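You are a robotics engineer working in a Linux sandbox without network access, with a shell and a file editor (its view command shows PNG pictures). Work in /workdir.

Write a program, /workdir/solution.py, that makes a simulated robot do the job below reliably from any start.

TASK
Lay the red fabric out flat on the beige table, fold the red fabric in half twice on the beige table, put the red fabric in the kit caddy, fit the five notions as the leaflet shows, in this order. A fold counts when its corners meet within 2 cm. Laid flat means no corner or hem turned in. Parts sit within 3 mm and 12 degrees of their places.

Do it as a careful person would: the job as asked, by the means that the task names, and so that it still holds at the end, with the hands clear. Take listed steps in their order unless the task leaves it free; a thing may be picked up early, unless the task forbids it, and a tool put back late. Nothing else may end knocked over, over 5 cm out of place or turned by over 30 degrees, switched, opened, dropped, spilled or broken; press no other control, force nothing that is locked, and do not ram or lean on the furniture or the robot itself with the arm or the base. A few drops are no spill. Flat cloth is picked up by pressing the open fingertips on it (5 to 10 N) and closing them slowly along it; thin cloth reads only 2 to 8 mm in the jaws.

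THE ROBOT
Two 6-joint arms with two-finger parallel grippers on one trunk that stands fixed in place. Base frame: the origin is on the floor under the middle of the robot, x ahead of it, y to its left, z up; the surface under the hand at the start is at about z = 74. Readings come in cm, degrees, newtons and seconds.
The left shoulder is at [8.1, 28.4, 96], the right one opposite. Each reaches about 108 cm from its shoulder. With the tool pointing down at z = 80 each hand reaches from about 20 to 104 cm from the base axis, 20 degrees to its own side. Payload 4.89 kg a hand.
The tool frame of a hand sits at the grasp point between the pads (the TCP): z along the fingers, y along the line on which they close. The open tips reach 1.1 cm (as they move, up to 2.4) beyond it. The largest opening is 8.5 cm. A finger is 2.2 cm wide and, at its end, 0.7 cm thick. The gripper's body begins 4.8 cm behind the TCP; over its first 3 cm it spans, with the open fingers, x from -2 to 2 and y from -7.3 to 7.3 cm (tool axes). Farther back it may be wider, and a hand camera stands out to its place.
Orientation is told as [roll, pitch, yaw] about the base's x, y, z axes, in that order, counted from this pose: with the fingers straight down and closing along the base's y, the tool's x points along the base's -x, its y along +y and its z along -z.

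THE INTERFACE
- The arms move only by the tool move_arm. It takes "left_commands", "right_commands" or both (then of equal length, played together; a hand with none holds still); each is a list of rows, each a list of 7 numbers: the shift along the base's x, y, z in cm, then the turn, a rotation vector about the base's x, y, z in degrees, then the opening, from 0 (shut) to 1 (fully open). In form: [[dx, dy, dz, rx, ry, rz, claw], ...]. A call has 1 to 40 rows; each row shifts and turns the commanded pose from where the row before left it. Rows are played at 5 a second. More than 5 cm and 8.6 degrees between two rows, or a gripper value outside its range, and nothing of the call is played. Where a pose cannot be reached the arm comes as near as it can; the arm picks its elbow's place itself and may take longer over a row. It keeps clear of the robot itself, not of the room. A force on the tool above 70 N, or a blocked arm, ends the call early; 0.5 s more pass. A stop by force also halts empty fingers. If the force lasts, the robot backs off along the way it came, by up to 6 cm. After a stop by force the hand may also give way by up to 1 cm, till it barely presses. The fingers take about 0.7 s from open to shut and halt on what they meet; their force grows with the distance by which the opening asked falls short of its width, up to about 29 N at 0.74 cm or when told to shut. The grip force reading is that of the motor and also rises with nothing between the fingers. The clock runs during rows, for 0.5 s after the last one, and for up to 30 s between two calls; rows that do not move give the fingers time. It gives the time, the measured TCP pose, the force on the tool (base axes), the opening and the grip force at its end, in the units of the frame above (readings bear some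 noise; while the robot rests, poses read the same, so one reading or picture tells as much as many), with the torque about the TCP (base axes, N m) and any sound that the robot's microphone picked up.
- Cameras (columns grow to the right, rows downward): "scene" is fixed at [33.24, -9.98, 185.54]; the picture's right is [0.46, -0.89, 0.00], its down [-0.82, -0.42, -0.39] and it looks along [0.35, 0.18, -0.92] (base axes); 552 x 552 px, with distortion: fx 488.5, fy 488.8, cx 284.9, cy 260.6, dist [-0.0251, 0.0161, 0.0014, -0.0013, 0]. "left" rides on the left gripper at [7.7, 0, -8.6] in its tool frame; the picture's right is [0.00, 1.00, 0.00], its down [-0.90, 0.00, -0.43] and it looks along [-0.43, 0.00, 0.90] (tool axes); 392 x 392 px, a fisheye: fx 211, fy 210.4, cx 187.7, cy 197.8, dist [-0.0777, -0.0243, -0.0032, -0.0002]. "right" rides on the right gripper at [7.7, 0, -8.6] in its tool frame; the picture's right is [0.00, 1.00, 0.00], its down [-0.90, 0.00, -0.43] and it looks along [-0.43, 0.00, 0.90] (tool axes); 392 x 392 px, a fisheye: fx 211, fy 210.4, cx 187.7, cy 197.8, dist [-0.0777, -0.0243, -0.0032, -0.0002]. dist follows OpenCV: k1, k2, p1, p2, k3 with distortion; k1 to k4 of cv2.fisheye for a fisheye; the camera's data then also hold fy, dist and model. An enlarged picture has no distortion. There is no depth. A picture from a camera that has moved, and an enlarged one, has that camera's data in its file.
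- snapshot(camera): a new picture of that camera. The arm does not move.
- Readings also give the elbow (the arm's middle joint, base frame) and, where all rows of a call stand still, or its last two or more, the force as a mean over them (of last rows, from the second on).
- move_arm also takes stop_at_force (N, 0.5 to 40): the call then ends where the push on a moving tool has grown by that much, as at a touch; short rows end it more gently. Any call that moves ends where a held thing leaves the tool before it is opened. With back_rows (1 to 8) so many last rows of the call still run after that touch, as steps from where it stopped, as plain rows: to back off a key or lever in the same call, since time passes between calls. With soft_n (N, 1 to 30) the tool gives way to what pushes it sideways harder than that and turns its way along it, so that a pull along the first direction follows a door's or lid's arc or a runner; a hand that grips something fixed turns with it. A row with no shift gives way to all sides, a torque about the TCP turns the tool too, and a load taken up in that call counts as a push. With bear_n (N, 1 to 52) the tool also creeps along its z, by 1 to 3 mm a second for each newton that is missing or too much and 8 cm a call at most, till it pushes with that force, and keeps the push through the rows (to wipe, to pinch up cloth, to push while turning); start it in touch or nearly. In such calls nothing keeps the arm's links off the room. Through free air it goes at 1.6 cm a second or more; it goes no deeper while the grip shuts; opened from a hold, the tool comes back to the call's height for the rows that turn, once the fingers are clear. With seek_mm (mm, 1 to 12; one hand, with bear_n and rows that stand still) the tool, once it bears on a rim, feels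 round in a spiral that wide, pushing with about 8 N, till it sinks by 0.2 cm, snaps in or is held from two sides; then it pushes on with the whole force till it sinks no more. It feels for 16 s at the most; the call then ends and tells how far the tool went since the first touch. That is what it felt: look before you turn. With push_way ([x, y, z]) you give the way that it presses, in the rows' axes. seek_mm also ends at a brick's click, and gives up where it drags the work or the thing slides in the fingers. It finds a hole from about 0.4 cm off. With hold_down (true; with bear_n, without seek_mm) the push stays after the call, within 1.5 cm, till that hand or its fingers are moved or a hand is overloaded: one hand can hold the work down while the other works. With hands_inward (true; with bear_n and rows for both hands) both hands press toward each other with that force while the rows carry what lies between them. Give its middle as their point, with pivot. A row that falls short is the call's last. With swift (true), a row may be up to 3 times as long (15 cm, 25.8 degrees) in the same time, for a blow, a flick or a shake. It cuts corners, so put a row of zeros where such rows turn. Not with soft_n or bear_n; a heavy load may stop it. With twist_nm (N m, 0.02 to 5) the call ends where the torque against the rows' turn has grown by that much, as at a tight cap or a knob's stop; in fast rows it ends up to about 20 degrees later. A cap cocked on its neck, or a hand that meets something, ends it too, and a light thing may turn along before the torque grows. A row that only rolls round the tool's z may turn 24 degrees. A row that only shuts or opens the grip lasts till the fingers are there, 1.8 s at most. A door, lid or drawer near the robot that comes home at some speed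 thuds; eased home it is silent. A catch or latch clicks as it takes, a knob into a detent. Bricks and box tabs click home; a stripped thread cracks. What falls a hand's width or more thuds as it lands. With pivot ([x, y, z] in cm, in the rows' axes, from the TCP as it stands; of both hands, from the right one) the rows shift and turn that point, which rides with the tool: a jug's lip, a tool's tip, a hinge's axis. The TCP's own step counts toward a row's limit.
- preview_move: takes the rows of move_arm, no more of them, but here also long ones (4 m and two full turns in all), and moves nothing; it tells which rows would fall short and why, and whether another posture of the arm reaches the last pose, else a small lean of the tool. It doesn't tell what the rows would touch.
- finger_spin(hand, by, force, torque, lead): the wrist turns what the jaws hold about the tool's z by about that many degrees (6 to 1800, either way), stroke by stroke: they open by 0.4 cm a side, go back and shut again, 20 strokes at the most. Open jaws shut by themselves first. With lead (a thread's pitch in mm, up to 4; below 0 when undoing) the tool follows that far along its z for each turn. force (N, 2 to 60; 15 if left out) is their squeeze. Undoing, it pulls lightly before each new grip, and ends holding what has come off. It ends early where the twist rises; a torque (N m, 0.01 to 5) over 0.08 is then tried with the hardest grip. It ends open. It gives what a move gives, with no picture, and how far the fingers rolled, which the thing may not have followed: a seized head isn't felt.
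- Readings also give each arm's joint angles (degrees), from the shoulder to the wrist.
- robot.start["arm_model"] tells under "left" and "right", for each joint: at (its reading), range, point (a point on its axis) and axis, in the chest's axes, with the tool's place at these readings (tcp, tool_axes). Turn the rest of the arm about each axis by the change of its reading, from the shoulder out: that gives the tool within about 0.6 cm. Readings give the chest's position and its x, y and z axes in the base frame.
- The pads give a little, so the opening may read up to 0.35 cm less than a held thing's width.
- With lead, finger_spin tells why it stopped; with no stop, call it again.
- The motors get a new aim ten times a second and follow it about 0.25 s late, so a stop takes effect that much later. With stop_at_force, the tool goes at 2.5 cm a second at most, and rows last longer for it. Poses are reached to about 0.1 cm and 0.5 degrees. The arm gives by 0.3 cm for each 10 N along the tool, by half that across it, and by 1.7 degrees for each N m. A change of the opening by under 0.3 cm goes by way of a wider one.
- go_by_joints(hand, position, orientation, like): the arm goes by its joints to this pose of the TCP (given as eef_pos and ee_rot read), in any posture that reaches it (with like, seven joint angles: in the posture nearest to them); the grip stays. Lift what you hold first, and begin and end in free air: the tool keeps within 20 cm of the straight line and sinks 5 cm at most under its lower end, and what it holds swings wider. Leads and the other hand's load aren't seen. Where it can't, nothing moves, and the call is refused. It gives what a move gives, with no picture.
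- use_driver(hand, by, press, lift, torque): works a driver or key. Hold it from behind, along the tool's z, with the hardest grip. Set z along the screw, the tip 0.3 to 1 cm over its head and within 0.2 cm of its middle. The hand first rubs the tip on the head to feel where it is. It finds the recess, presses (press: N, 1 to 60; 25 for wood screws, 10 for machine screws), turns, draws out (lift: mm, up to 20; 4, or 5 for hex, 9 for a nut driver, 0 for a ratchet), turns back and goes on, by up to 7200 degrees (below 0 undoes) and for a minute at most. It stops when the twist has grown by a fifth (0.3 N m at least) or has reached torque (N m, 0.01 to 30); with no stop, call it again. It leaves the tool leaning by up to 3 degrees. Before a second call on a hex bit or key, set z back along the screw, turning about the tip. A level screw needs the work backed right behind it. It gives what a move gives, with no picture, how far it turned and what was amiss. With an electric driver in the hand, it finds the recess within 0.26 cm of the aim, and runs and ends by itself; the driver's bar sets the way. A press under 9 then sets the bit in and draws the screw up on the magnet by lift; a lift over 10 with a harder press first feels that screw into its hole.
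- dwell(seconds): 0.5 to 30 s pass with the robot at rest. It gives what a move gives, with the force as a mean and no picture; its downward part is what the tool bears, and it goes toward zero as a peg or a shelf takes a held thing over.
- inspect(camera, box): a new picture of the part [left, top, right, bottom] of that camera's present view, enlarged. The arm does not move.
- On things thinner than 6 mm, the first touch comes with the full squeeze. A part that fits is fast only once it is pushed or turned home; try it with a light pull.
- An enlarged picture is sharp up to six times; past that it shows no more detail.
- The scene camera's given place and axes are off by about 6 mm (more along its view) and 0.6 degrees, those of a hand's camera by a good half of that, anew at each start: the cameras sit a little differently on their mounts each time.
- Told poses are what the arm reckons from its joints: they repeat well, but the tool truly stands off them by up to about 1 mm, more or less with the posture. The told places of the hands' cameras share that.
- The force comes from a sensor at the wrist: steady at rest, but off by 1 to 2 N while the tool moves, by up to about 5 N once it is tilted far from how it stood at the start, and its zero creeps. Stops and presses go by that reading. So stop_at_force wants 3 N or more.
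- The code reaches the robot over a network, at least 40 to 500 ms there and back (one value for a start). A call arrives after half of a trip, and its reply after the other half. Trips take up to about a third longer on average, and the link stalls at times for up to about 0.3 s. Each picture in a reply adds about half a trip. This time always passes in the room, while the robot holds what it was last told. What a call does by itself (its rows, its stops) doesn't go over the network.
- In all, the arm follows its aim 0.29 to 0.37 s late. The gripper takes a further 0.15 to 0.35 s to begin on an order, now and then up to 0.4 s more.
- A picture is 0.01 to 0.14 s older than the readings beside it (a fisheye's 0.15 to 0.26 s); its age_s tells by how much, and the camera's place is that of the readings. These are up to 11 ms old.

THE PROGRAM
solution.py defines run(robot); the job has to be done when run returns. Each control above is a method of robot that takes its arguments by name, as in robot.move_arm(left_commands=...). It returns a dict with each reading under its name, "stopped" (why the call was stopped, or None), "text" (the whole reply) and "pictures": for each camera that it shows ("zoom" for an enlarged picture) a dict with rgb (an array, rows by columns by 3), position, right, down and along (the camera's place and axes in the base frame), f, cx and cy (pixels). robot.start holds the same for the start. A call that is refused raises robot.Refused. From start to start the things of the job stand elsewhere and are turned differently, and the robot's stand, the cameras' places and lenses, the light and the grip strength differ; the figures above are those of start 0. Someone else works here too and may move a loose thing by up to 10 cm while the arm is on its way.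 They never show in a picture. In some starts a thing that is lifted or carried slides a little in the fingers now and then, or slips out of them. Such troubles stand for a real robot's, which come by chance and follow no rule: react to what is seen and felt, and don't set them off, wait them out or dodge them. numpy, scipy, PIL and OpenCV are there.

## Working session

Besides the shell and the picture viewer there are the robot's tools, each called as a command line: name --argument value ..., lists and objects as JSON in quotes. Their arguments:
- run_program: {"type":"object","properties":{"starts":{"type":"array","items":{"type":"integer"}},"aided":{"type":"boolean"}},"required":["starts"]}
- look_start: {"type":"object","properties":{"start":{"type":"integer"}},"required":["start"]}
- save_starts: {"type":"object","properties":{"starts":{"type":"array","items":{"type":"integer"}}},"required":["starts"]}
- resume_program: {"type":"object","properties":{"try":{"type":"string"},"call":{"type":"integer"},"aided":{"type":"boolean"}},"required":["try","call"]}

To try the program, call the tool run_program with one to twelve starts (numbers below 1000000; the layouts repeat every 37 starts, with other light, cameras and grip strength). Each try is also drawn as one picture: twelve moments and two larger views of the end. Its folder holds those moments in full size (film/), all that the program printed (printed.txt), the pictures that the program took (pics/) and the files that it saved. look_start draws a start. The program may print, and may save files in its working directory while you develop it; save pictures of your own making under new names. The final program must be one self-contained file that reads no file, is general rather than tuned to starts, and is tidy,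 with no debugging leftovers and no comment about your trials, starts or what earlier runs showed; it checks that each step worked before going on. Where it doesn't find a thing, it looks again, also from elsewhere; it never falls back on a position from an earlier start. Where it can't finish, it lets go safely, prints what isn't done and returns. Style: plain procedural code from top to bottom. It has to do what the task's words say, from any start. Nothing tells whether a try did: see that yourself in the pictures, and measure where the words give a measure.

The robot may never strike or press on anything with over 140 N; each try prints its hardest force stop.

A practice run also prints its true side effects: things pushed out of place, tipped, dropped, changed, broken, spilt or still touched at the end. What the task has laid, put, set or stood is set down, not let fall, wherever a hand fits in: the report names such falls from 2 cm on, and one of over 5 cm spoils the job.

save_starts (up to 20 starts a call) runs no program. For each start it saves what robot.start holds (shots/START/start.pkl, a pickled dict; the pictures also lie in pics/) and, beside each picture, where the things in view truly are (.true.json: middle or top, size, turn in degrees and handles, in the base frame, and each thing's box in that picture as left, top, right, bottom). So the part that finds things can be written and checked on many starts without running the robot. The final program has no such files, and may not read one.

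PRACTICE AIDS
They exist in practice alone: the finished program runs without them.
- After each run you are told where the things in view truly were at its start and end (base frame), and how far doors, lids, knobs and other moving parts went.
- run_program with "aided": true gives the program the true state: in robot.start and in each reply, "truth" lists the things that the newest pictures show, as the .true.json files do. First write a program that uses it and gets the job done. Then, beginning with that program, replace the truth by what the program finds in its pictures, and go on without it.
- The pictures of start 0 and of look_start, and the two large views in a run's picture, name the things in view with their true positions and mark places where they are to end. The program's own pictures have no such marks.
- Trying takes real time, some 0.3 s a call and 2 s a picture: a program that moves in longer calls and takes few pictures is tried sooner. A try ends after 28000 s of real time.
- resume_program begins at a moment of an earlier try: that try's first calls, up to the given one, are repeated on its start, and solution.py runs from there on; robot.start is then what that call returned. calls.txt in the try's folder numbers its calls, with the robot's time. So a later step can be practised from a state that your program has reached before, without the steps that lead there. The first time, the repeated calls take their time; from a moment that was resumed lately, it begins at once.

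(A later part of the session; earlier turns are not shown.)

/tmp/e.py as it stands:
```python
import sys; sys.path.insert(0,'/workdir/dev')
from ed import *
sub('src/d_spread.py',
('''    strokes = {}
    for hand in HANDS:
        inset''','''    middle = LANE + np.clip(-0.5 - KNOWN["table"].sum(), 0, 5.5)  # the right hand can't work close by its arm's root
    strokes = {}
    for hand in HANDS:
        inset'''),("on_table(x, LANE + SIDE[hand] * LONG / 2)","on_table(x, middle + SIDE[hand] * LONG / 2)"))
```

```bash
cd /workdir && cat dev/shim.py dev/states.py dev/e_full.py; echo ------; cat dev/e.py; ls dev
```

```text
# ---- development shim
import time, pickle, builtins
DBG={'truth':{}, 't0':time.time(),'n':0,'pics':[]}
def log(*a):
    with open('log.txt','a') as f: builtins.print(*[np.round(x,2).tolist() if isinstance(x,(np.ndarray,float)) else x for x in a],file=f)
class Spy:
    def __init__(s,r): s.r=r; s.start=r.start; s.Refused=r.Refused; s.note(r.start)
    def note(s,r):
        for t in r.get('truth') or []: DBG['truth'][t['name']+('' if 'centre' in t else ' top')]=t
    def __getattr__(s,n):
        def call(**k):
            r=getattr(s.r,n)(**k); s.note(r); DBG['n']+=1
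            if n=='move_arm':
                ex=[l[:150] for l in r['text'].split('\n') if not l.startswith(('left_','right_','chest','time_s','left joints','right joints'))]
                log('  #%d t=%.0f'%(DBG['n'],r['time_s']),*['%s%d %s %s F%s o%.2f'%(h[0],len(k[h+'_commands']),r[h+'_eef_pos'],r[h+'_ee_rot'],r[h+'_contact_force'],r[h+'_opening']) for h in HANDS if h+'_commands' in k],*ex)
            if n=='preview_move' and 'fall short' in r['text']: log('  preview',r['text'][:170].replace('\n',' | '))
            for p in (r.get('pictures') or {}).values():
                p['truth']=dict(DBG['truth']); p['call']=DBG['n']; p['hand']=k.get('camera')
            return r
        return call
def true(n):
    for k,t in DBG['truth'].items():
        if n in k and (k.endswith(' top')==n.endswith(' top')): return t
def keep(tag,pic,**more):
    q={k:v for k,v in pic.items() if k!='colour'}; q.update(more,tag=tag,cast=KNOWN['cast'].get(pic.get('hand')),known={k:KNOWN.get(k) for k in('table','caddy')})
    pickle.dump(q,open('k%03d_%s.pkl'%(pic.get('call',0),tag),'wb')); return pic
def cloth_truth(tag='',hand=None):
    if hand:
        if not DBG['truth']: return
        KNOWN['robot'].snapshot(camera=hand); C=np.array(true('red fabric')['own_corners']); d=np.linalg.norm(C-position(hand)+[0,0,2.4],axis=1); log(tag,'corner',d.argmin(),d.min()); return
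    t=true('red fabric')
    if t:
        C=np.array(t['own_corners']); log('TRUE',tag,t['own_corners'],' '.join('%d%d:%.1f'%(i,j,np.linalg.norm(C[i]-C[j])) for i,j in((3,0),(2,1),(3,2),(0,1),(3,1),(0,2))),t['lies_open'],t['top_z'])
        return C

_run=run
def run(robot):
    import traceback
    try:
        spy=Spy(robot)
        if len(spy.start.get('pictures') or {})<3: spy.start=dict(spy.start,pictures={h:spy.snapshot(camera=h)['pictures'][h] for h in HANDS})
        begin(spy); experiment(KNOWN['robot'])
    except Exception: log(traceback.format_exc()); builtins.print('EXC')
    log('real',time.time()-DBG['t0'],'sim',KNOWN['readings']['time_s'])
_fo=fabric_outline
def fabric_outline(picture,*a,**k):
    line=_fo(picture,*a,**k); keep('fab',picture,line=line); cloth_truth('look#%d area %.0f'%(DBG['n'],area_of(line) if line is not None else 0)); return line
_lt=lowest_tip
def lowest_tip(p,a,t):
    keep('low',p,axis=a,toward=t); r=_lt(p,a,t); DBG.setdefault('lt',[]).append((p,*r)); cloth_truth('hang#%d'%DBG['n']); return r
def _cl(r,h):
    v=DBG['lt'][-2:]; C=np.array(true('red fabric')['own_corners']); x=crossing(q[:2] for q in v); k=np.linalg.norm(C-x,axis=1).argmin()
    return ['c%d'%k,x-C[k],[v[0][2],v[1][2]],opening(h)]
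def brief(x):
    if isinstance(x,np.ndarray): return np.round(x,2).tolist() if x.size<7 else '..'
    if isinstance(x,(float,np.floating)): return round(float(x),2)
    if isinstance(x,(tuple,list)): return [brief(v) for v in x] if len(x)<5 else '..'
    if isinstance(x,dict): return {k:brief(v) for k,v in x.items()} if len(x)<4 else '..'
    if isinstance(x,Rotation): return np.round(x.as_euler('xyz',degrees=True)).tolist()
    if isinstance(x,np.bool_): return bool(x)
    return x
def traced(name,after=None):
    f=globals()[name]
    def g(*a,**k):
        r=f(*a,**k); more=''
        try: more=brief(after(r,*a)) if after else ''
        except Exception as e: more='-'
        log('>',name,'#%d t%.0f'%(DBG['n'],KNOWN['readings']['time_s']),*[brief(x) for x in a],'->',brief(r),more); return r
    globals()[name]=g
def _size(r,line,*a):
    t=box_of(line,90)[1]; return [np.ptp(line@np.transpose([heading(t),heading(t+90)]),axis=0),box_of(line,90)[1:],area_of(line)]
def _tn(r,name,*a): t=true(name); return [r[0]-t['centre'],t['tilt']]
for n in 'pinch hang_between_hands take_hem_end sits_in_seat scoop set_aside stand_up fit_notion lies_in_tray'.split(): traced(n)
traced('has_size',_size); traced('spread_fabric',lambda r:box_of(r,0)); traced('sight_notion',lambda r,n:[*_tn(r,n),KNOWN['lying'][n]])
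traced('catch_lowest_corner',_cl); traced('plan_grip'); traced('insert',lambda r,n,h:[position('left')[2]-TABLE-h,opening('left')])
traced('find_caddy',lambda r,*a:KNOWN['caddy']-[*true('kit caddy')['centre'][:2],0])
def state():
    log('STATE',repr({k:({a:np.round(b,3).tolist() for a,b in KNOWN[k].items()} if isinstance(KNOWN[k],dict) else np.round(KNOWN[k],3).tolist()) for k in('table','caddy','mat','mount','places','cast')}))
traced('get_ready',lambda r:state())
def restore(start):
    for k,v in STATES[start].items(): KNOWN[k]={a:np.array(b) for a,b in v.items()} if isinstance(v,dict) else np.array(v)
    for h in HANDS:
        if opening(h)<1.2: KNOWN['gap'][h]=0
def guarded(f,*a):
    import traceback
    try: return f(*a)
    except Exception:
        log(traceback.format_exc()); builtins.print('EXC'); withdraw()
_mv=move
def watch():
    global move
    def move(ways,*a,**k):
        r=_mv(ways,*a,**k); h=list(ways)[-1]; keep('w',snapshot(h)); cloth_truth('w#%d'%DBG['n']); return r
def unwatch():
    global move
    move=_mv
def _co(r,which,exp,h):
    shown,_=print_at(exp,-4,9.5,h); sc=cv2.matchTemplate(shown[5:,5:],KNOWN['prints'][which],cv2.TM_CCOEFF_NORMED).max()
    if not DBG['truth']: return [sc]
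    return [sc,np.array(true('red fabric')['own_corners'])[DBG['idx'][which],:2]-exp['place']]
def _np(r,line):
    C=np.array(true('red fabric')['own_corners'])[:,:2]
    DBG['idx']={(w,h):np.linalg.norm(C-c['place'],axis=1).argmin() for w in (1,-1) for h,c in straight_hem(line,w).items()}
    return [C[i]-straight_hem(line,w)[h]['place'] for (w,h),i in DBG['idx'].items()]
traced('corner_offset',_co); traced('note_prints',_np)

_ss=snapshot
def snapshot(h):
    DBG['last']=_ss(h); return DBG['last']
def _cd(r,h,c):
    keep('mid',DBG['last']); C=cloth_truth('mid'); return C[DBG['idx'][1,h],:2]-c
traced('corner_drag',_cd)
def insets(tag=''):
    l=look_at_fabric(); C=np.array(true('red fabric')['own_corners']); s=''
    for way in (1,-1):
        for h,c in straight_hem(l,way).items():
            q=C[np.linalg.norm(C[:,:2]-c['place'],axis=1).argmin()]; s+=' %.1f/z%.1f/g%.1f'%((q[:2]-c['place'])@heading(c['inward']),q[2]-74,-depth_in(l,c['place']))
    log('INS',tag,s,brief(box_of(l,0)[1:])); return l
def side_look(obs,c):
    toward=-90*SIDE[obs]
    move({obs:[rise(obs,16),eased(obs,above(c['place']+(-4,26*SIDE[obs]),10),lean(toward,55,toward))]},rest=2)
def side_shot(obs,c):
    keep('w',close_up(obs,above(c['place']+3*heading(c['inward']),1),(5,0,2))); cloth_truth('w')
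STATES={'026_start12': {'table': [48.562, -44.792], 'caddy': [65.805, 30.012, -0.048], 'mat': 30.012, 'mount': {'left': [-0.264, -0.327, -0.413, 0.166, 0.036, -0.052], 'right': [-0.452, -0.391, -1.195, -0.325, 0.18, 0.109]}, 'places': {'tape measure': [53.962, 40.612], 'pincushion': [52.562, 28.612], 'chalk liner': [57.55, 33.99], 'glue pen': [57.55, 20.06], 'thimble': [52.762, 52.812]}}, '026_start16': {'table': [58.519, -49.947], 'caddy': [75.63, 24.986, 0.009], 'mat': 24.986, 'mount': {'left': [0.088, 0.092, 0.757, 0.17, 0.174, -0.122], 'right': [0.002, 0.109, -0.371, -0.147, 0.205, -0.153]}, 'places': {'tape measure': [65.56, 31.0], 'pincushion': [65.719, 17.786], 'chalk liner': [67.49, 24.96], 'glue pen': [68.519, 48.986], 'thimble': [65.119, 40.186]}}, '027_start12': {'table': [48.604, -44.819], 'caddy': [65.807, 30.007, -0.007], 'mat': 30.007, 'mount': {'left': [-0.282, -0.34, -0.426, 0.135, 0.083, -0.07], 'right': [-0.479, -0.393, -1.171, -0.31, 0.298, -0.009]}, 'places': {'tape measure': [54.004, 40.607], 'pincushion': [52.604, 28.607], 'chalk liner': [57.58, 33.98], 'glue pen': [57.64, 19.96], 'thimble': [52.804, 52.807]}, 'cast': {'left': [1.047, 1.004, 0.947], 'right': [1.048, 1.015, 0.935]}}, '027_start16': {'table': [58.655, -49.923], 'caddy': [75.634, 24.981, -0.015], 'mat': 24.981, 'mount': {'left': [0.079, 0.093, 0.758, 0.167, 0.194, -0.08], 'right': [0.002, 0.02, -0.144, -0.146, 0.346, -0.499]}, 'places': {'tape measure': [65.64, 31.03], 'pincushion': [65.655, 17.781], 'chalk liner': [67.65, 24.99], 'glue pen': [68.655, 48.981], 'thimble': [65.055, 40.181]}, 'cast': {'left': [1.07, 1.013, 0.916], 'right': [1.063, 1.024, 0.913]}}, '027_start17': {'table': [53.39, -50.044], 'caddy': [70.624, 25.048, 0.008], 'mat': 25.048, 'mount': {'left': [0.052, 0.005,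 -0.735, -0.14, 0.222, 0.248], 'right': [-0.045, 0.196, -1.059, -0.56, 0.502, 0.27]}, 'places': {'tape measure': [58.39, 31.248], 'chalk liner': [61.39, 18.048], 'glue pen': [57.59, 11.448], 'thimble': [58.99, 53.448]}, 'cast': {'left': [1.093, 1.011, 0.895], 'right': [1.092, 1.018, 0.888]}}, '028_start1': {'table': [38.527, -39.883], 'caddy': [55.773, 35.051, -0.005], 'mat': 35.051, 'mount': {'left': [-0.038, 0.296, 0.203, -0.171, 0.367, 0.068], 'right': [0.367, -0.025, 0.165, -0.173, 0.151, -0.107]}, 'places': {'tape measure': [46.527, 40.651], 'pincushion': [43.527, 26.651], 'chalk liner': [48.327, 33.851], 'glue pen': [53.127, 55.651], 'thimble': [47.327, 64.451]}, 'cast': {'left': [1.019, 1.022, 0.958], 'right': [1.046, 1.022, 0.931]}}, '028_start12': {'table': [48.583, -44.826], 'caddy': [65.802, 30.008, 0.002], 'mat': 30.008, 'mount': {'left': [-0.272, -0.329, -0.418, 0.163, 0.065, -0.078], 'right': [-0.472, -0.399, -1.219, -0.35, 0.264, 0.025]}, 'places': {'tape measure': [54.583, 40.408], 'pincushion': [52.983, 28.408], 'chalk liner': [57.57, 33.94], 'glue pen': [57.61, 19.95], 'thimble': [52.783, 52.808]}, 'cast': {'left': [1.047, 1.004, 0.947], 'right': [1.048, 1.015, 0.935]}}, '028_start16': {'table': [58.623, -49.917], 'caddy': [75.632, 24.986, -0.002], 'mat': 24.986, 'mount': {'left': [0.066, 0.095, 0.762, 0.182, 0.225, -0.086], 'right': [-0.017, 0.015, -0.176, -0.161, 0.332, -0.367]}, 'places': {'tape measure': [65.67, 30.95], 'pincushion': [66.023, 17.786], 'chalk liner': [67.64, 25.01], 'glue pen': [68.623, 48.786], 'thimble': [65.023, 40.186]}, 'cast': {'left': [1.07, 1.013, 0.916], 'right': [1.063, 1.024, 0.913]}}, '028_start17': {'table': [53.523, -49.941], 'caddy': [70.625, 25.05, -0.026], 'mat': 25.05, 'mount': {'left': [0.056, 0.012, -0.732, -0.133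, 0.199, 0.266], 'right': [-0.047, 0.124, -0.697, -0.396, 0.555, 0.174]}, 'places': {'tape measure': [58.123, 31.25], 'pincushion': [67.54, 45.12], 'chalk liner': [61.523, 18.05], 'glue pen': [57.523, 11.45], 'thimble': [58.923, 53.45]}, 'cast': {'left': [1.093, 1.011, 0.895], 'right': [1.092, 1.018, 0.888]}}, '033_start11': {'table': [48.566, -39.919], 'caddy': [65.738, 34.833, -0.109], 'mat': 34.833, 'mount': {'left': [0.337, -0.14, 0.534, -0.245, -0.159, -0.067], 'right': [-0.276, -0.031, -0.237, -0.027, -0.035, -0.199]}, 'places': {'tape measure': [62.566, 61.233], 'pincushion': [51.766, 26.633], 'chalk liner': [57.55, 28.76], 'glue pen': [63.566, 54.433], 'thimble': [50.566, 37.633]}, 'cast': {'left': [1.034, 1.019, 0.945], 'right': [1.01, 1.009, 0.979]}}, '033_start13': {'table': [38.459, -44.909], 'caddy': [55.553, 30.036, -0.005], 'mat': 30.036, 'mount': {'left': [-0.089, -0.055, 0.17, 0.232, 0.02, 0.238], 'right': [-0.011, 0.109, 0.068, -0.119, -0.013, 0.413]}, 'places': {'tape measure': [45.44, 20.07], 'pincushion': [47.259, 37.036], 'chalk liner': [58.059, 53.436], 'glue pen': [40.659, 33.636], 'thimble': [48.059, 30.836]}, 'cast': {'left': [1.077, 1.016, 0.905], 'right': [1.014, 1.027, 0.957]}}, '033_start19': {'table': [43.488, -49.881], 'caddy': [60.565, 25.035, -0.01], 'mat': 25.035, 'mount': {'left': [-0.086, 0.208, 0.369, 0.2, 0.323, 0.043], 'right': [0.196, 0.068, -0.244, -0.069, 0.201, -0.378]}, 'places': {'tape measure': [50.47, 14.98], 'pincushion': [53.488, 44.235], 'chalk liner': [48.088, 31.835], 'glue pen': [47.888, 25.235], 'thimble': [43.888, 18.835]}, 'cast': {'left': [1.006, 1.02, 0.974], 'right': [1.033, 1.023, 0.943]}}, '033_start3': {'table': [43.564, -49.928], 'caddy': [60.633, 25.011, 0.026], 'mat': 25.011, 'mount': {'left': [-0.117, 0.095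, -0.728, 0.399, 0.049, -0.058], 'right': [-0.454, 0.214, -0.054, -0.042, 0.177, 0.241]}, 'places': {'tape measure': [51.364, 30.611], 'pincushion': [50.964, 18.011], 'chalk liner': [48.58, 25.1], 'glue pen': [50.764, 42.211], 'thimble': [52.164, 47.611]}, 'cast': {'left': [1.027, 1.031, 0.941], 'right': [1.06, 1.018, 0.921]}}, '033_start7': {'table': [53.587, -44.901], 'caddy': [70.667, 30.028, 0.004], 'mat': 30.028, 'mount': {'left': [-0.37, 0.152, 0.488, -0.043, -0.084, -0.062], 'right': [0.019, -0.153, -0.153, -0.072, 0.009, -0.439]}, 'places': {'tape measure': [58.6, 39.99], 'pincushion': [60.187, 18.428], 'chalk liner': [56.987, 30.628], 'glue pen': [61.787, 45.828], 'thimble': [62.387, 34.428]}, 'cast': {'left': [1.052, 1.012, 0.935], 'right': [1.068, 1.01, 0.921]}}, '034_start0': {'table': [43.567, -39.877], 'caddy': [60.772, 35.011, -0.089], 'mat': 35.011, 'mount': {'left': [0.485, -0.312, 0.416, -0.005, 0.151, 0.059], 'right': [-0.053, -0.176, -0.605, -0.267, 0.25, 0.207]}, 'places': {'tape measure': [51.567, 40.611], 'pincushion': [59.167, 58.811], 'chalk liner': [52.62, 24.99], 'glue pen': [48.767, 21.011], 'thimble': [52.57, 31.01]}, 'cast': {'left': [1.099, 1.009, 0.892], 'right': [1.057, 1.019, 0.923]}}, '034_start13': {'table': [38.487, -44.899], 'caddy': [55.547, 30.032, 0.047], 'mat': 30.032, 'mount': {'left': [-0.094, -0.064, 0.163, 0.205, 0.064, 0.206], 'right': [-0.116, 0.099, 0.105, -0.126, 0.227, 0.33]}, 'places': {'tape measure': [45.46, 20.05], 'pincushion': [47.287, 37.032], 'chalk liner': [58.087, 53.432], 'glue pen': [40.687, 33.632], 'thimble': [48.087, 30.832]}, 'cast': {'left': [1.077, 1.016, 0.905], 'right': [1.014, 1.027, 0.957]}}, '034_start16': {'table': [58.6, -49.853], 'caddy': [75.635, 24.98, -0.009], 'mat': 24.98, 'mount': {'left':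 [0.077, 0.092, 0.76, 0.167, 0.201, -0.084], 'right': [0.028, -0.055, -0.138, -0.243, 0.124, -0.142]}, 'places': {'tape measure': [63.67, 31.03], 'pincushion': [66.0, 17.78], 'chalk liner': [67.67, 24.97], 'glue pen': [68.6, 48.78], 'thimble': [65.2, 40.18]}, 'cast': {'left': [1.07, 1.013, 0.916], 'right': [1.063, 1.024, 0.913]}}, '034_start19': {'table': [43.517, -49.808], 'caddy': [60.563, 25.036, -0.001], 'mat': 25.036, 'mount': {'left': [-0.09, 0.236, 0.364, 0.235, 0.329, 0.023], 'right': [0.177, -0.031, -0.116, -0.151, 0.174, -0.224]}, 'places': {'tape measure': [50.5, 15.05], 'pincushion': [53.517, 44.236], 'chalk liner': [48.117, 31.636], 'glue pen': [47.917, 25.236], 'thimble': [43.917, 18.836]}, 'cast': {'left': [1.006, 1.02< truncated 27206 characters > 1.017, 0.883], 'right': [1.031, 1.038, 0.931]}}, '053_start52': {'table': [48.464, -44.93], 'caddy': [65.618, 29.995, 0.003], 'mat': 29.995, 'mount': {'left': [-0.123, 0.129, 0.282, -0.215, -0.139, -0.209], 'right': [-0.029, 0.464, -0.084, -0.305, -0.155, 0.315]}, 'places': {'tape measure': [55.864, 40.195], 'pincushion': [58.51, 50.04], 'chalk liner': [59.064, 28.595], 'glue pen': [56.264, 21.195], 'thimble': [50.064, 33.195]}, 'cast': {'left': [1.04, 1.005, 0.954], 'right': [1.031, 1.011, 0.957]}}, '053_start54': {'table': [53.553, -49.926], 'caddy': [70.717, 25.054, -0.063], 'mat': 25.054, 'mount': {'left': [0.182, -0.092, -1.063, -0.073, -0.075, -0.2], 'right': [-0.06, 0.02, -0.171, -0.09, -0.032, -0.191]}, 'places': {'tape measure': [58.153, 31.254], 'pincushion': [67.48, 45.02], 'chalk liner': [61.553, 18.054], 'glue pen': [57.753, 11.454], 'thimble': [58.953, 53.454]}, 'cast': {'left': [1.065, 1.02, 0.914], 'right': [1.041, 1.028, 0.929]}}, '053_start55': {'table': [48.525, -44.884], 'caddy': [65.729, 30.049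, 0.077], 'mat': 30.049, 'mount': {'left': [-0.296, 0.007, -0.074, -0.006, -0.014, 0.348], 'right': [-0.11, -0.018, 0.471, 0.031, 0.004, -0.008]}, 'places': {'tape measure': [53.525, 35.649], 'pincushion': [61.925, 52.649], 'chalk liner': [54.725, 23.449], 'glue pen': [52.925, 29.049], 'thimble': [55.725, 18.249]}, 'cast': {'left': [1.028, 1.031, 0.94], 'right': [1.122, 1.0, 0.875]}}, '053_start56': {'table': [43.774, -49.769], 'caddy': [60.806, 25.073, -0.024], 'mat': 25.073, 'mount': {'left': [0.042, 0.076, -0.318, 0.019, 0.42, 0.205], 'right': [0.006, 0.007, -0.422, 0.266, 0.222, 0.107]}, 'places': {'tape measure': [50.82, 15.07], 'pincushion': [53.774, 44.073], 'chalk liner': [48.574, 31.873], 'glue pen': [48.174, 25.273], 'thimble': [44.374, 19.073]}, 'cast': {'left': [1.035, 1.007, 0.955], 'right': [0.998, 1.022, 0.978]}}, '055_start74': {'table': [43.628, -39.805], 'caddy': [60.793, 34.94, -0.057], 'mat': 34.94, 'mount': {'left': [0.388, 0.024, -0.172, -0.211, 0.132, 0.119], 'right': [-0.144, -0.123, 0.104, -0.058, 0.247, 0.251]}, 'places': {'tape measure': [51.428, 40.34], 'pincushion': [59.228, 58.54], 'chalk liner': [52.62, 24.95], 'glue pen': [48.628, 20.94], 'thimble': [52.55, 30.89]}, 'cast': {'left': [1.091, 1.011, 0.897], 'right': [1.086, 1.02, 0.893]}}, '055_start76': {'table': [53.665, -44.686], 'caddy': [70.733, 30.033, 0.029], 'mat': 30.033, 'mount': {'left': [0.688, -0.116, -0.682, -0.211, -0.207, -0.036], 'right': [-0.166, -0.012, -0.124, 0.209, 0.309, -0.038]}, 'places': {'tape measure': [60.81, 34.02], 'pincushion': [60.865, 19.633], 'chalk liner': [58.73, 26.02], 'glue pen': [63.265, 55.433], 'thimble': [69.265, 53.833]}, 'cast': {'left': [1.089, 1.003, 0.907], 'right': [1.08, 1.013, 0.906]}}, '055_start77': {'table': [43.717, -49.691], 'caddy': [60.799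, 25.067, -0.061], 'mat': 25.067, 'mount': {'left': [-0.298, 0.036, -0.022, 0.071, 0.188, -0.111], 'right': [-0.155, -0.046, 0.448, -0.134, 0.387, -0.09]}, 'places': {'tape measure': [51.517, 30.667], 'pincushion': [51.117, 18.067], 'chalk liner': [57.69, 44.97], 'glue pen': [50.717, 43.667], 'thimble': [52.517, 47.667]}, 'cast': {'left': [1.057, 1.011, 0.932], 'right': [1.028, 1.021, 0.95]}}, '055_start78': {'table': [48.458, -49.884], 'caddy': [65.65, 25.022, -0.055], 'mat': 25.022, 'mount': {'left': [0.139, -0.046, 0.42, -0.019, 0.289, 0.024], 'right': [0.018, 0.448, -0.3, -0.094, 0.489, 0.288]}, 'places': {'tape measure': [54.058, 38.622], 'pincushion': [52.058, 15.222], 'chalk liner': [53.258, 22.422], 'glue pen': [75.658, 43.822], 'thimble': [57.46, 26.92]}, 'cast': {'left': [1.066, 1.021, 0.912], 'right': [1.029, 1.024, 0.947]}}, '055_start79': {'table': [53.515, -34.864], 'caddy': [70.585, 39.965, -0.049], 'mat': 39.965, 'mount': {'left': [0.175, 0.172, -0.077, -0.115, -0.313, 0.196], 'right': [-0.152, 0.373, -0.331, -0.091, 0.396, 0.297]}, 'places': {'tape measure': [59.115, 53.365], 'pincushion': [60.5, 29.96], 'chalk liner': [60.515, 38.965], 'glue pen': [58.55, 44.01], 'thimble': [73.715, 57.765]}, 'cast': {'left': [1.096, 1.036, 0.866], 'right': [1.132, 1.021, 0.846]}}, '055_start82': {'table': [43.654, -44.824], 'caddy': [60.841, 29.982, -0.052], 'mat': 29.982, 'mount': {'left': [0.038, 0.281, 0.135, 0.366, 0.063, 0.099], 'right': [-0.162, 0.222, 0.355, 0.162, -0.033, 0.191]}, 'places': {'tape measure': [51.454, 35.582], 'pincushion': [49.054, 20.582], 'chalk liner': [46.054, 44.182], 'glue pen': [57.854, 51.782], 'thimble': [52.454, 49.382]}, 'cast': {'left': [1.024, 1.008, 0.967], 'right': [1.008, 1.022, 0.969]}}, '055_start83': {'table': [38.45, -44.926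], 'caddy': [55.738, 30.077, -0.037], 'mat': 30.077, 'mount': {'left': [-0.188, 0.038, -0.079, 0.205, 0.367, -0.08], 'right': [0.205, -0.302, -0.314, -0.325, -0.22, 0.218]}, 'places': {'tape measure': [42.05, 40.477], 'pincushion': [43.45, 22.477], 'chalk liner': [47.47, 34.07], 'glue pen': [43.48, 30.05], 'thimble': [49.05, 28.877]}, 'cast': {'left': [1.061, 1.02, 0.917], 'right': [1.055, 1.004, 0.94]}}, '055_start85': {'table': [48.416, -39.938], 'caddy': [65.649, 35.046, 0.097], 'mat': 35.046, 'mount': {'left': [-0.205, -0.016, 0.261, 0.054, 0.369, 0.066], 'right': [-0.152, 0.039, -0.345, -0.235, -0.309, 0.669]}, 'places': {'tape measure': [62.416, 61.646], 'pincushion': [51.616, 26.846], 'chalk liner': [57.46, 31.08], 'glue pen': [63.416, 54.646], 'thimble': [50.416, 37.846]}, 'cast': {'left': [0.994, 1.029, 0.976], 'right': [1.021, 1.02, 0.958]}}, '055_start86': {'table': [48.543, -44.926], 'caddy': [65.749, 29.935, 0.022], 'mat': 29.935, 'mount': {'left': [-0.012, 0.433, 0.055, 0.073, 0.022, -0.012], 'right': [0.041, 0.572, -0.504, 0.104, 0.204, 0.002]}, 'places': {'tape measure': [54.743, 40.335], 'pincushion': [52.943, 28.335], 'chalk liner': [57.53, 33.98], 'glue pen': [57.64, 19.98], 'thimble': [52.743, 52.735]}, 'cast': {'left': [1.097, 1.009, 0.892], 'right': [1.101, 1.005, 0.894]}}, '055_start87': {'table': [38.482, -45.001], 'caddy': [55.653, 30.079, -0.118], 'mat': 30.079, 'mount': {'left': [-0.333, 0.166, -0.421, -0.291, -0.296, 0.153], 'right': [-0.139, -0.023, -0.723, 0.174, 0.412, 0.172]}, 'places': {'tape measure': [45.56, 20.05], 'pincushion': [47.482, 37.079], 'chalk liner': [58.282, 53.479], 'glue pen': [40.882, 33.679], 'thimble': [48.082, 30.879]}, 'cast': {'left': [1.031, 1.01, 0.958], 'right': [1.065, 1.005, 0.928]}}, '055_start89': {'table': [48.464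, -45.02], 'caddy': [65.593, 30.033, -0.054], 'mat': 30.033, 'mount': {'left': [0.419, -0.16, -0.592, -0.393, -0.063, -0.058], 'right': [-0.047, 0.274, -0.209, -0.192, 0.389, -0.176]}, 'places': {'tape measure': [56.264, 40.033], 'pincushion': [58.45, 50.04], 'chalk liner': [58.864, 28.633], 'glue pen': [56.264, 21.233], 'thimble': [50.064, 33.233]}, 'cast': {'left': [1.007, 1.025, 0.966], 'right': [1.075, 1.017, 0.907]}}, '055_start90': {'table': [58.586, -49.811], 'caddy': [75.745, 24.933, -0.046], 'mat': 24.933, 'mount': {'left': [0.197, 0.139, -0.296, 0.023, -0.263, -0.155], 'right': [0.04, 0.238, 0.295, -0.02, 0.05, -0.193]}, 'places': {'tape measure': [63.67, 31.01], 'pincushion': [65.986, 17.933], 'chalk liner': [67.69, 24.96], 'glue pen': [68.786, 48.733], 'thimble': [65.186, 40.333]}, 'cast': {'left': [1.065, 1.005, 0.928], 'right': [1.053, 1.01, 0.937]}}, '061_start119': {'table': [43.621, -44.921], 'caddy': [60.784, 29.966, -0.068], 'mat': 29.966, 'mount': {'left': [0.085, -0.044, 0.182, -0.214, -0.089, -0.085], 'right': [-0.01, 0.091, 0.078, -0.038, -0.176, -0.094]}, 'places': {}, 'cast': {'left': [1.07, 1.018, 0.91], 'right': [1.071, 1.013, 0.915]}}, '062_start114': {'table': [43.49, -49.846], 'caddy': [60.65, 25.082, 0.037], 'mat': 25.082, 'mount': {'left': [-0.127, 0.237, 0.211, 0.154, 0.364, -0.086], 'right': [-0.023, 0.185, -0.372, -0.193, 0.446, 0.045]}, 'places': {}, 'cast': {'left': [1.052, 1.021, 0.926], 'right': [1.089, 1.007, 0.904]}}, '072_start120': {'table': [38.594, -44.903], 'caddy': [55.665, 29.827, -0.048], 'mat': 29.827, 'mount': {'left': [0.038, -0.037, 0.144, -0.004, -0.215, 0.31], 'right': [-0.351, 0.177, 0.117, 0.221, 0.068, 0.206]}, 'places': {'tape measure': [41.994, 40.027], 'pincushion': [43.394, 22.227], 'chalk liner': [47.71, 33.84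], 'glue pen': [43.5, 29.86], 'thimble': [48.994, 28.627]}, 'cast': {'left': [1.095, 1.023, 0.88], 'right': [1.118, 1.019, 0.862]}}, '072_start124': {'table': [38.645, -44.752], 'caddy': [55.812, 29.984, -0.085], 'mat': 29.984, 'mount': {'left': [0.158, -0.094, 0.606, 0.13, -0.067, 0.051], 'right': [-0.375, 0.321, -0.429, -0.212, 0.256, 0.222]}, 'places': {'tape measure': [45.65, 19.98], 'pincushion': [47.645, 36.984], 'chalk liner': [58.445, 53.584], 'glue pen': [41.045, 33.584], 'thimble': [48.245, 30.784]}, 'cast': {'left': [1.047, 1.023, 0.929], 'right': [1.06, 1.02, 0.919]}}, '072_start126': {'table': [48.435, -44.975], 'caddy': [65.636, 29.936, 0.008], 'mat': 29.936, 'mount': {'left': [0.247, -0.239, -0.097, -0.127, 0.322, 0.087], 'right': [-0.002, -0.178, 0.152, -0.307, 0.545, 0.039]}, 'places': {'tape measure': [56.235, 39.936], 'pincushion': [58.44, 49.91], 'chalk liner': [59.035, 28.536], 'glue pen': [56.235, 21.136], 'thimble': [50.235, 33.136]}, 'cast': {'left': [1.077, 1.018, 0.905], 'right': [1.077, 1.032, 0.891]}}, '072_start127': {'table': [58.601, -49.797], 'caddy': [75.69, 25.141, 0.021], 'mat': 25.141, 'mount': {'left': [-0.061, -0.147, 0.661, 0.118, 0.085, -0.394], 'right': [-0.144, -0.14, -0.381, -0.017, -0.022, -0.333]}, 'places': {'tape measure': [63.75, 31.21], 'pincushion': [66.001, 18.141], 'chalk liner': [67.64, 25.24], 'glue pen': [68.601, 48.941], 'thimble': [65.201, 40.541]}, 'cast': {'left': [1.063, 1.013, 0.924], 'right': [1.036, 1.015, 0.95]}}, '072_start128': {'table': [53.45, -49.81], 'caddy': [70.741, 24.97, -0.044], 'mat': 24.97, 'mount': {'left': [0.459, -0.183, 0.416, -0.146, -0.057, -0.201], 'right': [-0.372, 0.198, -0.163, -0.191, 0.296, 0.846]}, 'places': {'tape measure': [58.05, 31.17], 'pincushion': [67.51, 44.98], 'chalk liner':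 [61.65, 17.97], 'glue pen': [57.65, 11.37], 'thimble': [59.05, 53.37]}, 'cast': {'left': [1.056, 1.019, 0.925], 'right': [1.05, 1.017, 0.933]}}, '072_start130': {'table': [43.535, -49.963], 'caddy': [60.594, 24.911, 0.054], 'mat': 24.911, 'mount': {'left': [-0.206, -0.368, 0.251, -0.011, 0.238, 0.466], 'right': [-0.424, 0.223, -0.406, -0.222, 0.205, 0.323]}, 'places': {'tape measure': [50.48, 14.9], 'pincushion': [53.535, 44.111], 'chalk liner': [48.135, 31.511], 'glue pen': [47.935, 24.911], 'thimble': [44.335, 18.711]}, 'cast': {'left': [1.059, 1.019, 0.92], 'right': [1.039, 1.025, 0.935]}}, '072_start149': {'table': [38.376, -40.036], 'caddy': [55.567, 35.021, 0.038], 'mat': 35.021, 'mount': {'left': [0.108, -0.278, -0.268, -0.165, 0.35, -0.202], 'right': [0.217, 0.365, -0.721, 0.039, 0.02, 0.032]}, 'places': {'tape measure': [46.176, 40.621], 'pincushion': [43.176, 26.621], 'chalk liner': [47.976, 33.821], 'glue pen': [52.776, 55.421], 'thimble': [47.176, 64.421]}, 'cast': {'left': [1.033, 1.011, 0.955], 'right': [1.073, 1.01, 0.916]}}, '072_start150': {'table': [53.514, -44.9], 'caddy': [70.74, 29.956, -0.064], 'mat': 29.956, 'mount': {'left': [-0.111, -0.066, 0.332, -0.533, -0.184, -0.49], 'right': [-0.169, -0.2, -0.191, -0.135, 0.241, -0.003]}, 'places': {'tape measure': [58.59, 33.99], 'pincushion': [60.314, 19.956], 'chalk liner': [62.52, 28.04], 'glue pen': [63.314, 55.556], 'thimble': [69.314, 53.756]}, 'cast': {'left': [1.075, 1.007, 0.917], 'right': [1.073, 1.007, 0.918]}}, '072_start151': {'table': [43.523, -49.876], 'caddy': [60.78, 25.031, 0.073], 'mat': 25.031, 'mount': {'left': [0.507, -0.114, -0.079, -0.053, 0.191, -0.254], 'right': [-0.22, 0.153, -0.39, -0.15, 0.223, -0.044]}, 'places': {'tape measure': [51.523, 30.631], 'pincushion': [51.123, 18.031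], 'chalk liner': [57.49, 45.09], 'glue pen': [50.923, 42.431], 'thimble': [52.323, 47.631]}, 'cast': {'left': [1.032, 1.01, 0.957], 'right': [1.16, 0.984, 0.853]}}, '072_start152': {'table': [48.621, -49.987], 'caddy': [65.667, 24.895, -0.102], 'mat': 24.895, 'mount': {'left': [-0.225, 0.155, -0.059, -0.147, 0.055, 0.306], 'right': [-0.259, -0.132, -0.354, -0.16, 0.358, -0.126]}, 'places': {'tape measure': [54.021, 38.495], 'pincushion': [52.021, 15.095], 'chalk liner': [53.221, 22.295], 'glue pen': [75.621, 43.695], 'thimble': [57.63, 26.84]}, 'cast': {'left': [1.049, 1.021, 0.929], 'right': [1.092, 1.008, 0.898]}}, '072_start154': {'table': [43.791, -49.74], 'caddy': [60.684, 24.948, 0.042], 'mat': 24.948, 'mount': {'left': [0.271, -0.195, -0.378, 0.172, 0.067, -0.162], 'right': [0.11, 0.02, 0.361, 0.038, -0.104, 0.041]}, 'places': {'tape measure': [61.76, 44.87], 'pincushion': [49.391, 17.548], 'chalk liner': [47.791, 33.348], 'glue pen': [45.791, 23.748], 'thimble': [53.991, 32.148]}, 'cast': {'left': [1.042, 1.003, 0.954], 'right': [1.038, 1.005, 0.954]}}, '072_start156': {'table': [43.434, -44.848], 'caddy': [60.746, 30.021, -0.049], 'mat': 30.021, 'mount': {'left': [-0.06, 0.28, 0.04, 0.111, 0.299, -0.367], 'right': [-0.054, 0.055, -0.667, 0.254, -0.029, 0.016]}, 'places': {'tape measure': [51.434, 35.621], 'pincushion': [48.834, 20.621], 'chalk liner': [46.034, 44.221], 'glue pen': [57.834, 51.821], 'thimble': [52.434, 49.421]}, 'cast': {'left': [1.058, 1.023, 0.918], 'right': [1.082, 1.0, 0.917]}}}
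CAP=1800
class Cap(Exception): pass
_oo=take_diagonal
def take_diagonal(h):
    if KNOWN['readings']['time_s']>CAP-400: raise Cap()
    return _oo(h)
_sf=spread_fabric
def spread_fabric():
    if KNOWN['readings']['time_s']>CAP-500: raise Cap()
    return _sf()
_sn=sight_notion
def sight_notion(n):
    r=_sn(n)
    if r and length(r[0][:2]-seat_of(n))<3: log('> seat',n.split()[0],np.array([length(r[0][:2]-seat_of(n)),r[0][2]-TABLE]),'-> ')
    return r
def experiment(robot):
    get_ready()
    guarded(put_fabric_away)
    for n in NOTIONS:
        if KNOWN['readings']['time_s']<CAP: guarded(fit_notion,n)
    withdraw()
------
def experiment(robot):
    restore('072_start156'); line=insets('start'); c=straight_hem(line,1)['left']; h='left'
    spots=[above(c['place']+i*heading(c['inward']),0) for i in (7.5,1.2)]
    touch_down(h,spots,wrap(c['inward']+90,180),0); p0=position(h); out=np.array([*-heading(c['inward']),0])
    side_look('right',c); side_shot('right',c)
    for seg in (((7.5,3),(3.8,3),(3.8,1.8)),((5.3,-PRESS),),((7.5,-PRESS),),((7.5,.35),(3.9,.35)),((3.9,-PRESS),(1.7,-PRESS)),((1.7,5),)):
        move({h:[p0+(7.5-i)*out+z*UP for i,z in seg]},step=0.5,rest=2); side_shot('right',c)
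    insets('end')
ai.py
b.sh
ch.py
cn.py
cy.py
de.py
dm.py
e.py
e_air.py
e_full.py
e_hang.py
ed.py
f1.py
fab.py
fin.py
fl.py
fo.py
fv.py
hang.py
heap.py
kin.py
l.sh
last.sh
lay.py
ld.py
lg.py
lib0.py
lo.py
mont.py
off.py
pi.py
pv.py
r.sh
rg.py
s.py
sc.py
shim.py
sm.py
sn.py
st.py
states.py
t1.py
t2.py
t3.py
t4.py
tf.py
th.py
th2.py
th3.py
tx.py
tx2.py
ty.py
tz.py
w.sh
watch.py
wv.py
z.py
zc.py
zt.py
```

```bash
cd /workdir && cat dev/sm.py dev/ed.py dev/b.sh; ls runs | tail -30; grep -h "> hang_between_hands" runs/0[567]*_start*/log.txt runs/0[567]*/*/log.txt 2>/dev/null | grep " 90 " | sed 's/.*-> //' | awk '{printf "%d\n",$1}' | sort -n | uniq -c
```

```text
import glob,re,sys
for fn in sorted(glob.glob('/workdir/runs/%s*/log.txt'%sys.argv[1])):
    s=fn.split('/')[3][9:]+':'
    for l in open(fn):
        if l.startswith('real'): s+=' real%.0f'%float(l.split()[1])
        if not l.startswith('> '): continue
        n=l.split()[1]; r=l.split('->')[1].strip(); ok=not r.startswith(('False','0 ','None')) and r!='0'; t=re.search(r' t(\d+)',l)
        if n=='pinch': s+='P' if ok else 'p'
        elif n=='catch_lowest_corner': s+='C' if ok else 'c'
        elif n=='hang_between_hands': s+=(('H' if ' 45 ->' in l else 'D')+'%.0f'%float(r.split()[0]))
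        elif n=='spread_fabric': s+='\n     FLAT@%s '%t.group(1)
        elif n=='scoop': s+='S' if ok else 's'
        elif n=='has_size' and not ok:
            v=eval(r[6:]); k=l.split('->')[0].split()[-1]
            if not(k=='1' and v[2]<420): s+=' size%s'%v[0]
        elif n=='corner_offset': s+=' '+re.sub(r'(\d\.\d)\d(?!, \[)',r'\1',r).replace(' ','')
        elif n=='corner_drag': s+=' d'+re.sub(r'(\d\.\d)\d',r'\1',r).replace(' ','')
    print(s)
def sub(f,*prs):
    f='/workdir/'+f; s=open(f).read()
    for a,b in prs:
        assert a in s,(f,a); s=s.replace(a,b)
    open(f,'w').write(s)
def fn(f,name,new):
    import re
    f='/workdir/'+f; s=open(f).read()
    a=s.index('def %s('%name); m=re.search(r'\n\n\n',s[a:]); b=a+m.start() if m else len(s.rstrip('\n'))
    s=s[:a]+new.strip('\n')+s[b:] if new.strip() else s[:a-3]+s[b:]
    open(f,'w').write(s)
cd /workdir; python3 - <<'E'
import glob
S={}
for f in sorted(glob.glob('runs/*/log.txt')):
    for l in open(f):
        if l.startswith('STATE'): S[f.split('/')[1]]=eval(l[6:])
open('dev/states.py','w').write('STATES='+repr(S)+'\n')
E
cat src/*.py dev/shim.py dev/states.py dev/e.py > solution.py; python3 -m py_compile solution.py
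059_start118
059_start119
059_start91
059_start92
059_start93
060_start113
061_start119
062_start114
063_start119
064_start119
065_start119
066_start114
067_start114
068_start114
069_start114
070_start114
071_start114
072_start120
072_start124
072_start126
072_start127
072_start128
072_start130
072_start149
072_start150
072_start151
072_start152
072_start154
072_start156
073_start156
      2 0
      1 34
      2 36
      2 38
      1 39
      3 40
     17 42
      6 43
      4 44
      3 45
      2 47
    155 48
```

```bash
cd /workdir && python3 dev/sm.py 072 | cut -c1-900
```

```text
120:PCD49CD49PH41
     FLAT@451  size[46.35, 29.82]
     FLAT@569 S d0.0[0.2,-0.0] d-0.4[-0.4,0.0] [-1.1,-0.5][0.96,[-0.4,-1.1]] None[0.65,[-1.2,3.0]]PCD46CD45CD44CD43CD44CD44PCD46CD44CD44 real3833
124:pPCD49CD49PH43
     FLAT@394 S d-0.2[-0.3,0.2] d-0.1[-0.0,0.0] [-0.6,-0.4][0.97,[0.0,-0.5]] [-1.0,0.2][0.98,[-0.4,0.6]]S [-0.3,-0.6][0.99,[-0.4,-0.4]]S [0.0,0.6][0.99,[0.0,0.5]] real1603
126:PCD49CD49PH42
     FLAT@408 S d0.1[0.2,0.1] d-0.4[-0.2,-0.0] [-1.2,-0.0][0.99,[-0.5,-0.0]] [-0.4,0.4][0.98,[-0.0,0.7]]S [-0.2,-0.6][0.99,[-0.0,-0.6]]S [0.1,0.7][0.98,[0.2,0.8]] real1586
127:PCD49CD49PH40CD49pPCD49CD49PH40CD45CD49PH40PPH41PPH41PPH41PPH42PPH41PPH41PPH41PPH41PPH41PPH42 real4417
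128:PCD49CD49PH40
     FLAT@341 S d-0.0[-0.2,-0.0] d-0.1[-0.1,-0.0] [-0.6,-0.7][0.97,[-0.2,-1.1]] [-1.2,0.3][0.98,[-0.9,-0.0]]S [0.0,-1.2][0.98,[-0.1,-1.3]]S size[23.79, 16.82] size[23.79, 16.82]PPCD49CD49PH43p
     FLAT@1058 S d0.0[0.1,-0.2] d-0.3[-0.3,0.0] [-0.6,-0.3][0.99,[0.0,-0.6]] [-0.3,0.2][0.96,[0.1,0.2]]S [0.0,-1.3][0.98,[-0.1,-1.6]]S [0.0,1.2][0.97,[0.0,1.4]] real2862
130:PCD49CD49PH41CD49PH40
     FLAT@453 S d-0.4[-0.3,0.2] d-0.0[-0.2,0.0] [-0.6,-0.3][0.97,[0.0,-0.3]] [-0.4,-0.1][0.99,[-0.0,0.2]]S [-0.2,-1.1][0.99,[-0.3,-0.9]]S [0.3,0.9][0.99,[0.7,1.0]] real1684
149:PCD49CD49PH41
     FLAT@388 S d-0.4[-0.2,0.1] d-0.3[-0.5,0.4] size[47.9, 15.71]PcCD48PH43CD49PH41
     FLAT@953 s size[46.65, 30.87]
     FLAT@1109 S d-0.3[-0.2,-0.1] d-0.0[-0.0,-0.0] size[47.38, 15.86]PCD49CD49PH40 real3394
150:PCD49CD49PH41CD49PH40CD49PH40
     FLAT@726 S d-0.0[-0.3,0.1] d-0.2[-0.3,-0.1] [-0.3,-0.3][0.97,[0.1,-0.4]] [-0.4,0.1][0.99,[0.0,0.5]]S [0.0,-1.3][0.99,[0.1,-1.2]]S [-0.0,1.1][0.98,[-0.1,1.2]] real2308
151:PCD49CD49PH43
     FLAT@391 S d-0.4[-0.5,-0.3] d-0.4[-0.6,-0.0] [-0.4,-0.3][0.97,[0.1,-0.1]] [-0.6,0.3][0.99,[0.1,0.7]]S [-0.3,-0.3][0.99,[-0.3,-0.1]]S [0.9,0.4][0.98,[0.9,0.3]] real1595
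152:PCD49CD49PH40CD49PH41
     FLAT@553 S d-0.1[-0.2,0.1] d0.0[-0.1,-0.2] [-0.8,-0.2][0.98,[0.0,-0.3]] [-0.7,0.4][0.96,[-0.2,0.7]]S [-0.1,-0.8][0.99,[-0.1,-0.1]]S [0.2,0.7][0.98,[0.3,0.6]] real1996
154:PCD49CD49PH41
     FLAT@360 S d0.0[-0.0,0.2] d-0.5[-0.4,0.1] [-0.7,-0.4][0.96,[-0.0,-0.6]] [-0.9,0.2][0.98,[-0.2,0.1]]S [0.2,-1.0][0.99,[-0.3,-0.8]]S [-0.3,1.0][0.94,[0.2,1.2]] real1517
156:PCD49CD49PH42PpCD49PH40CD49PH40CD49PH40PpCD49PH41CD49PH40CD49PH41PPH43P real3624
```

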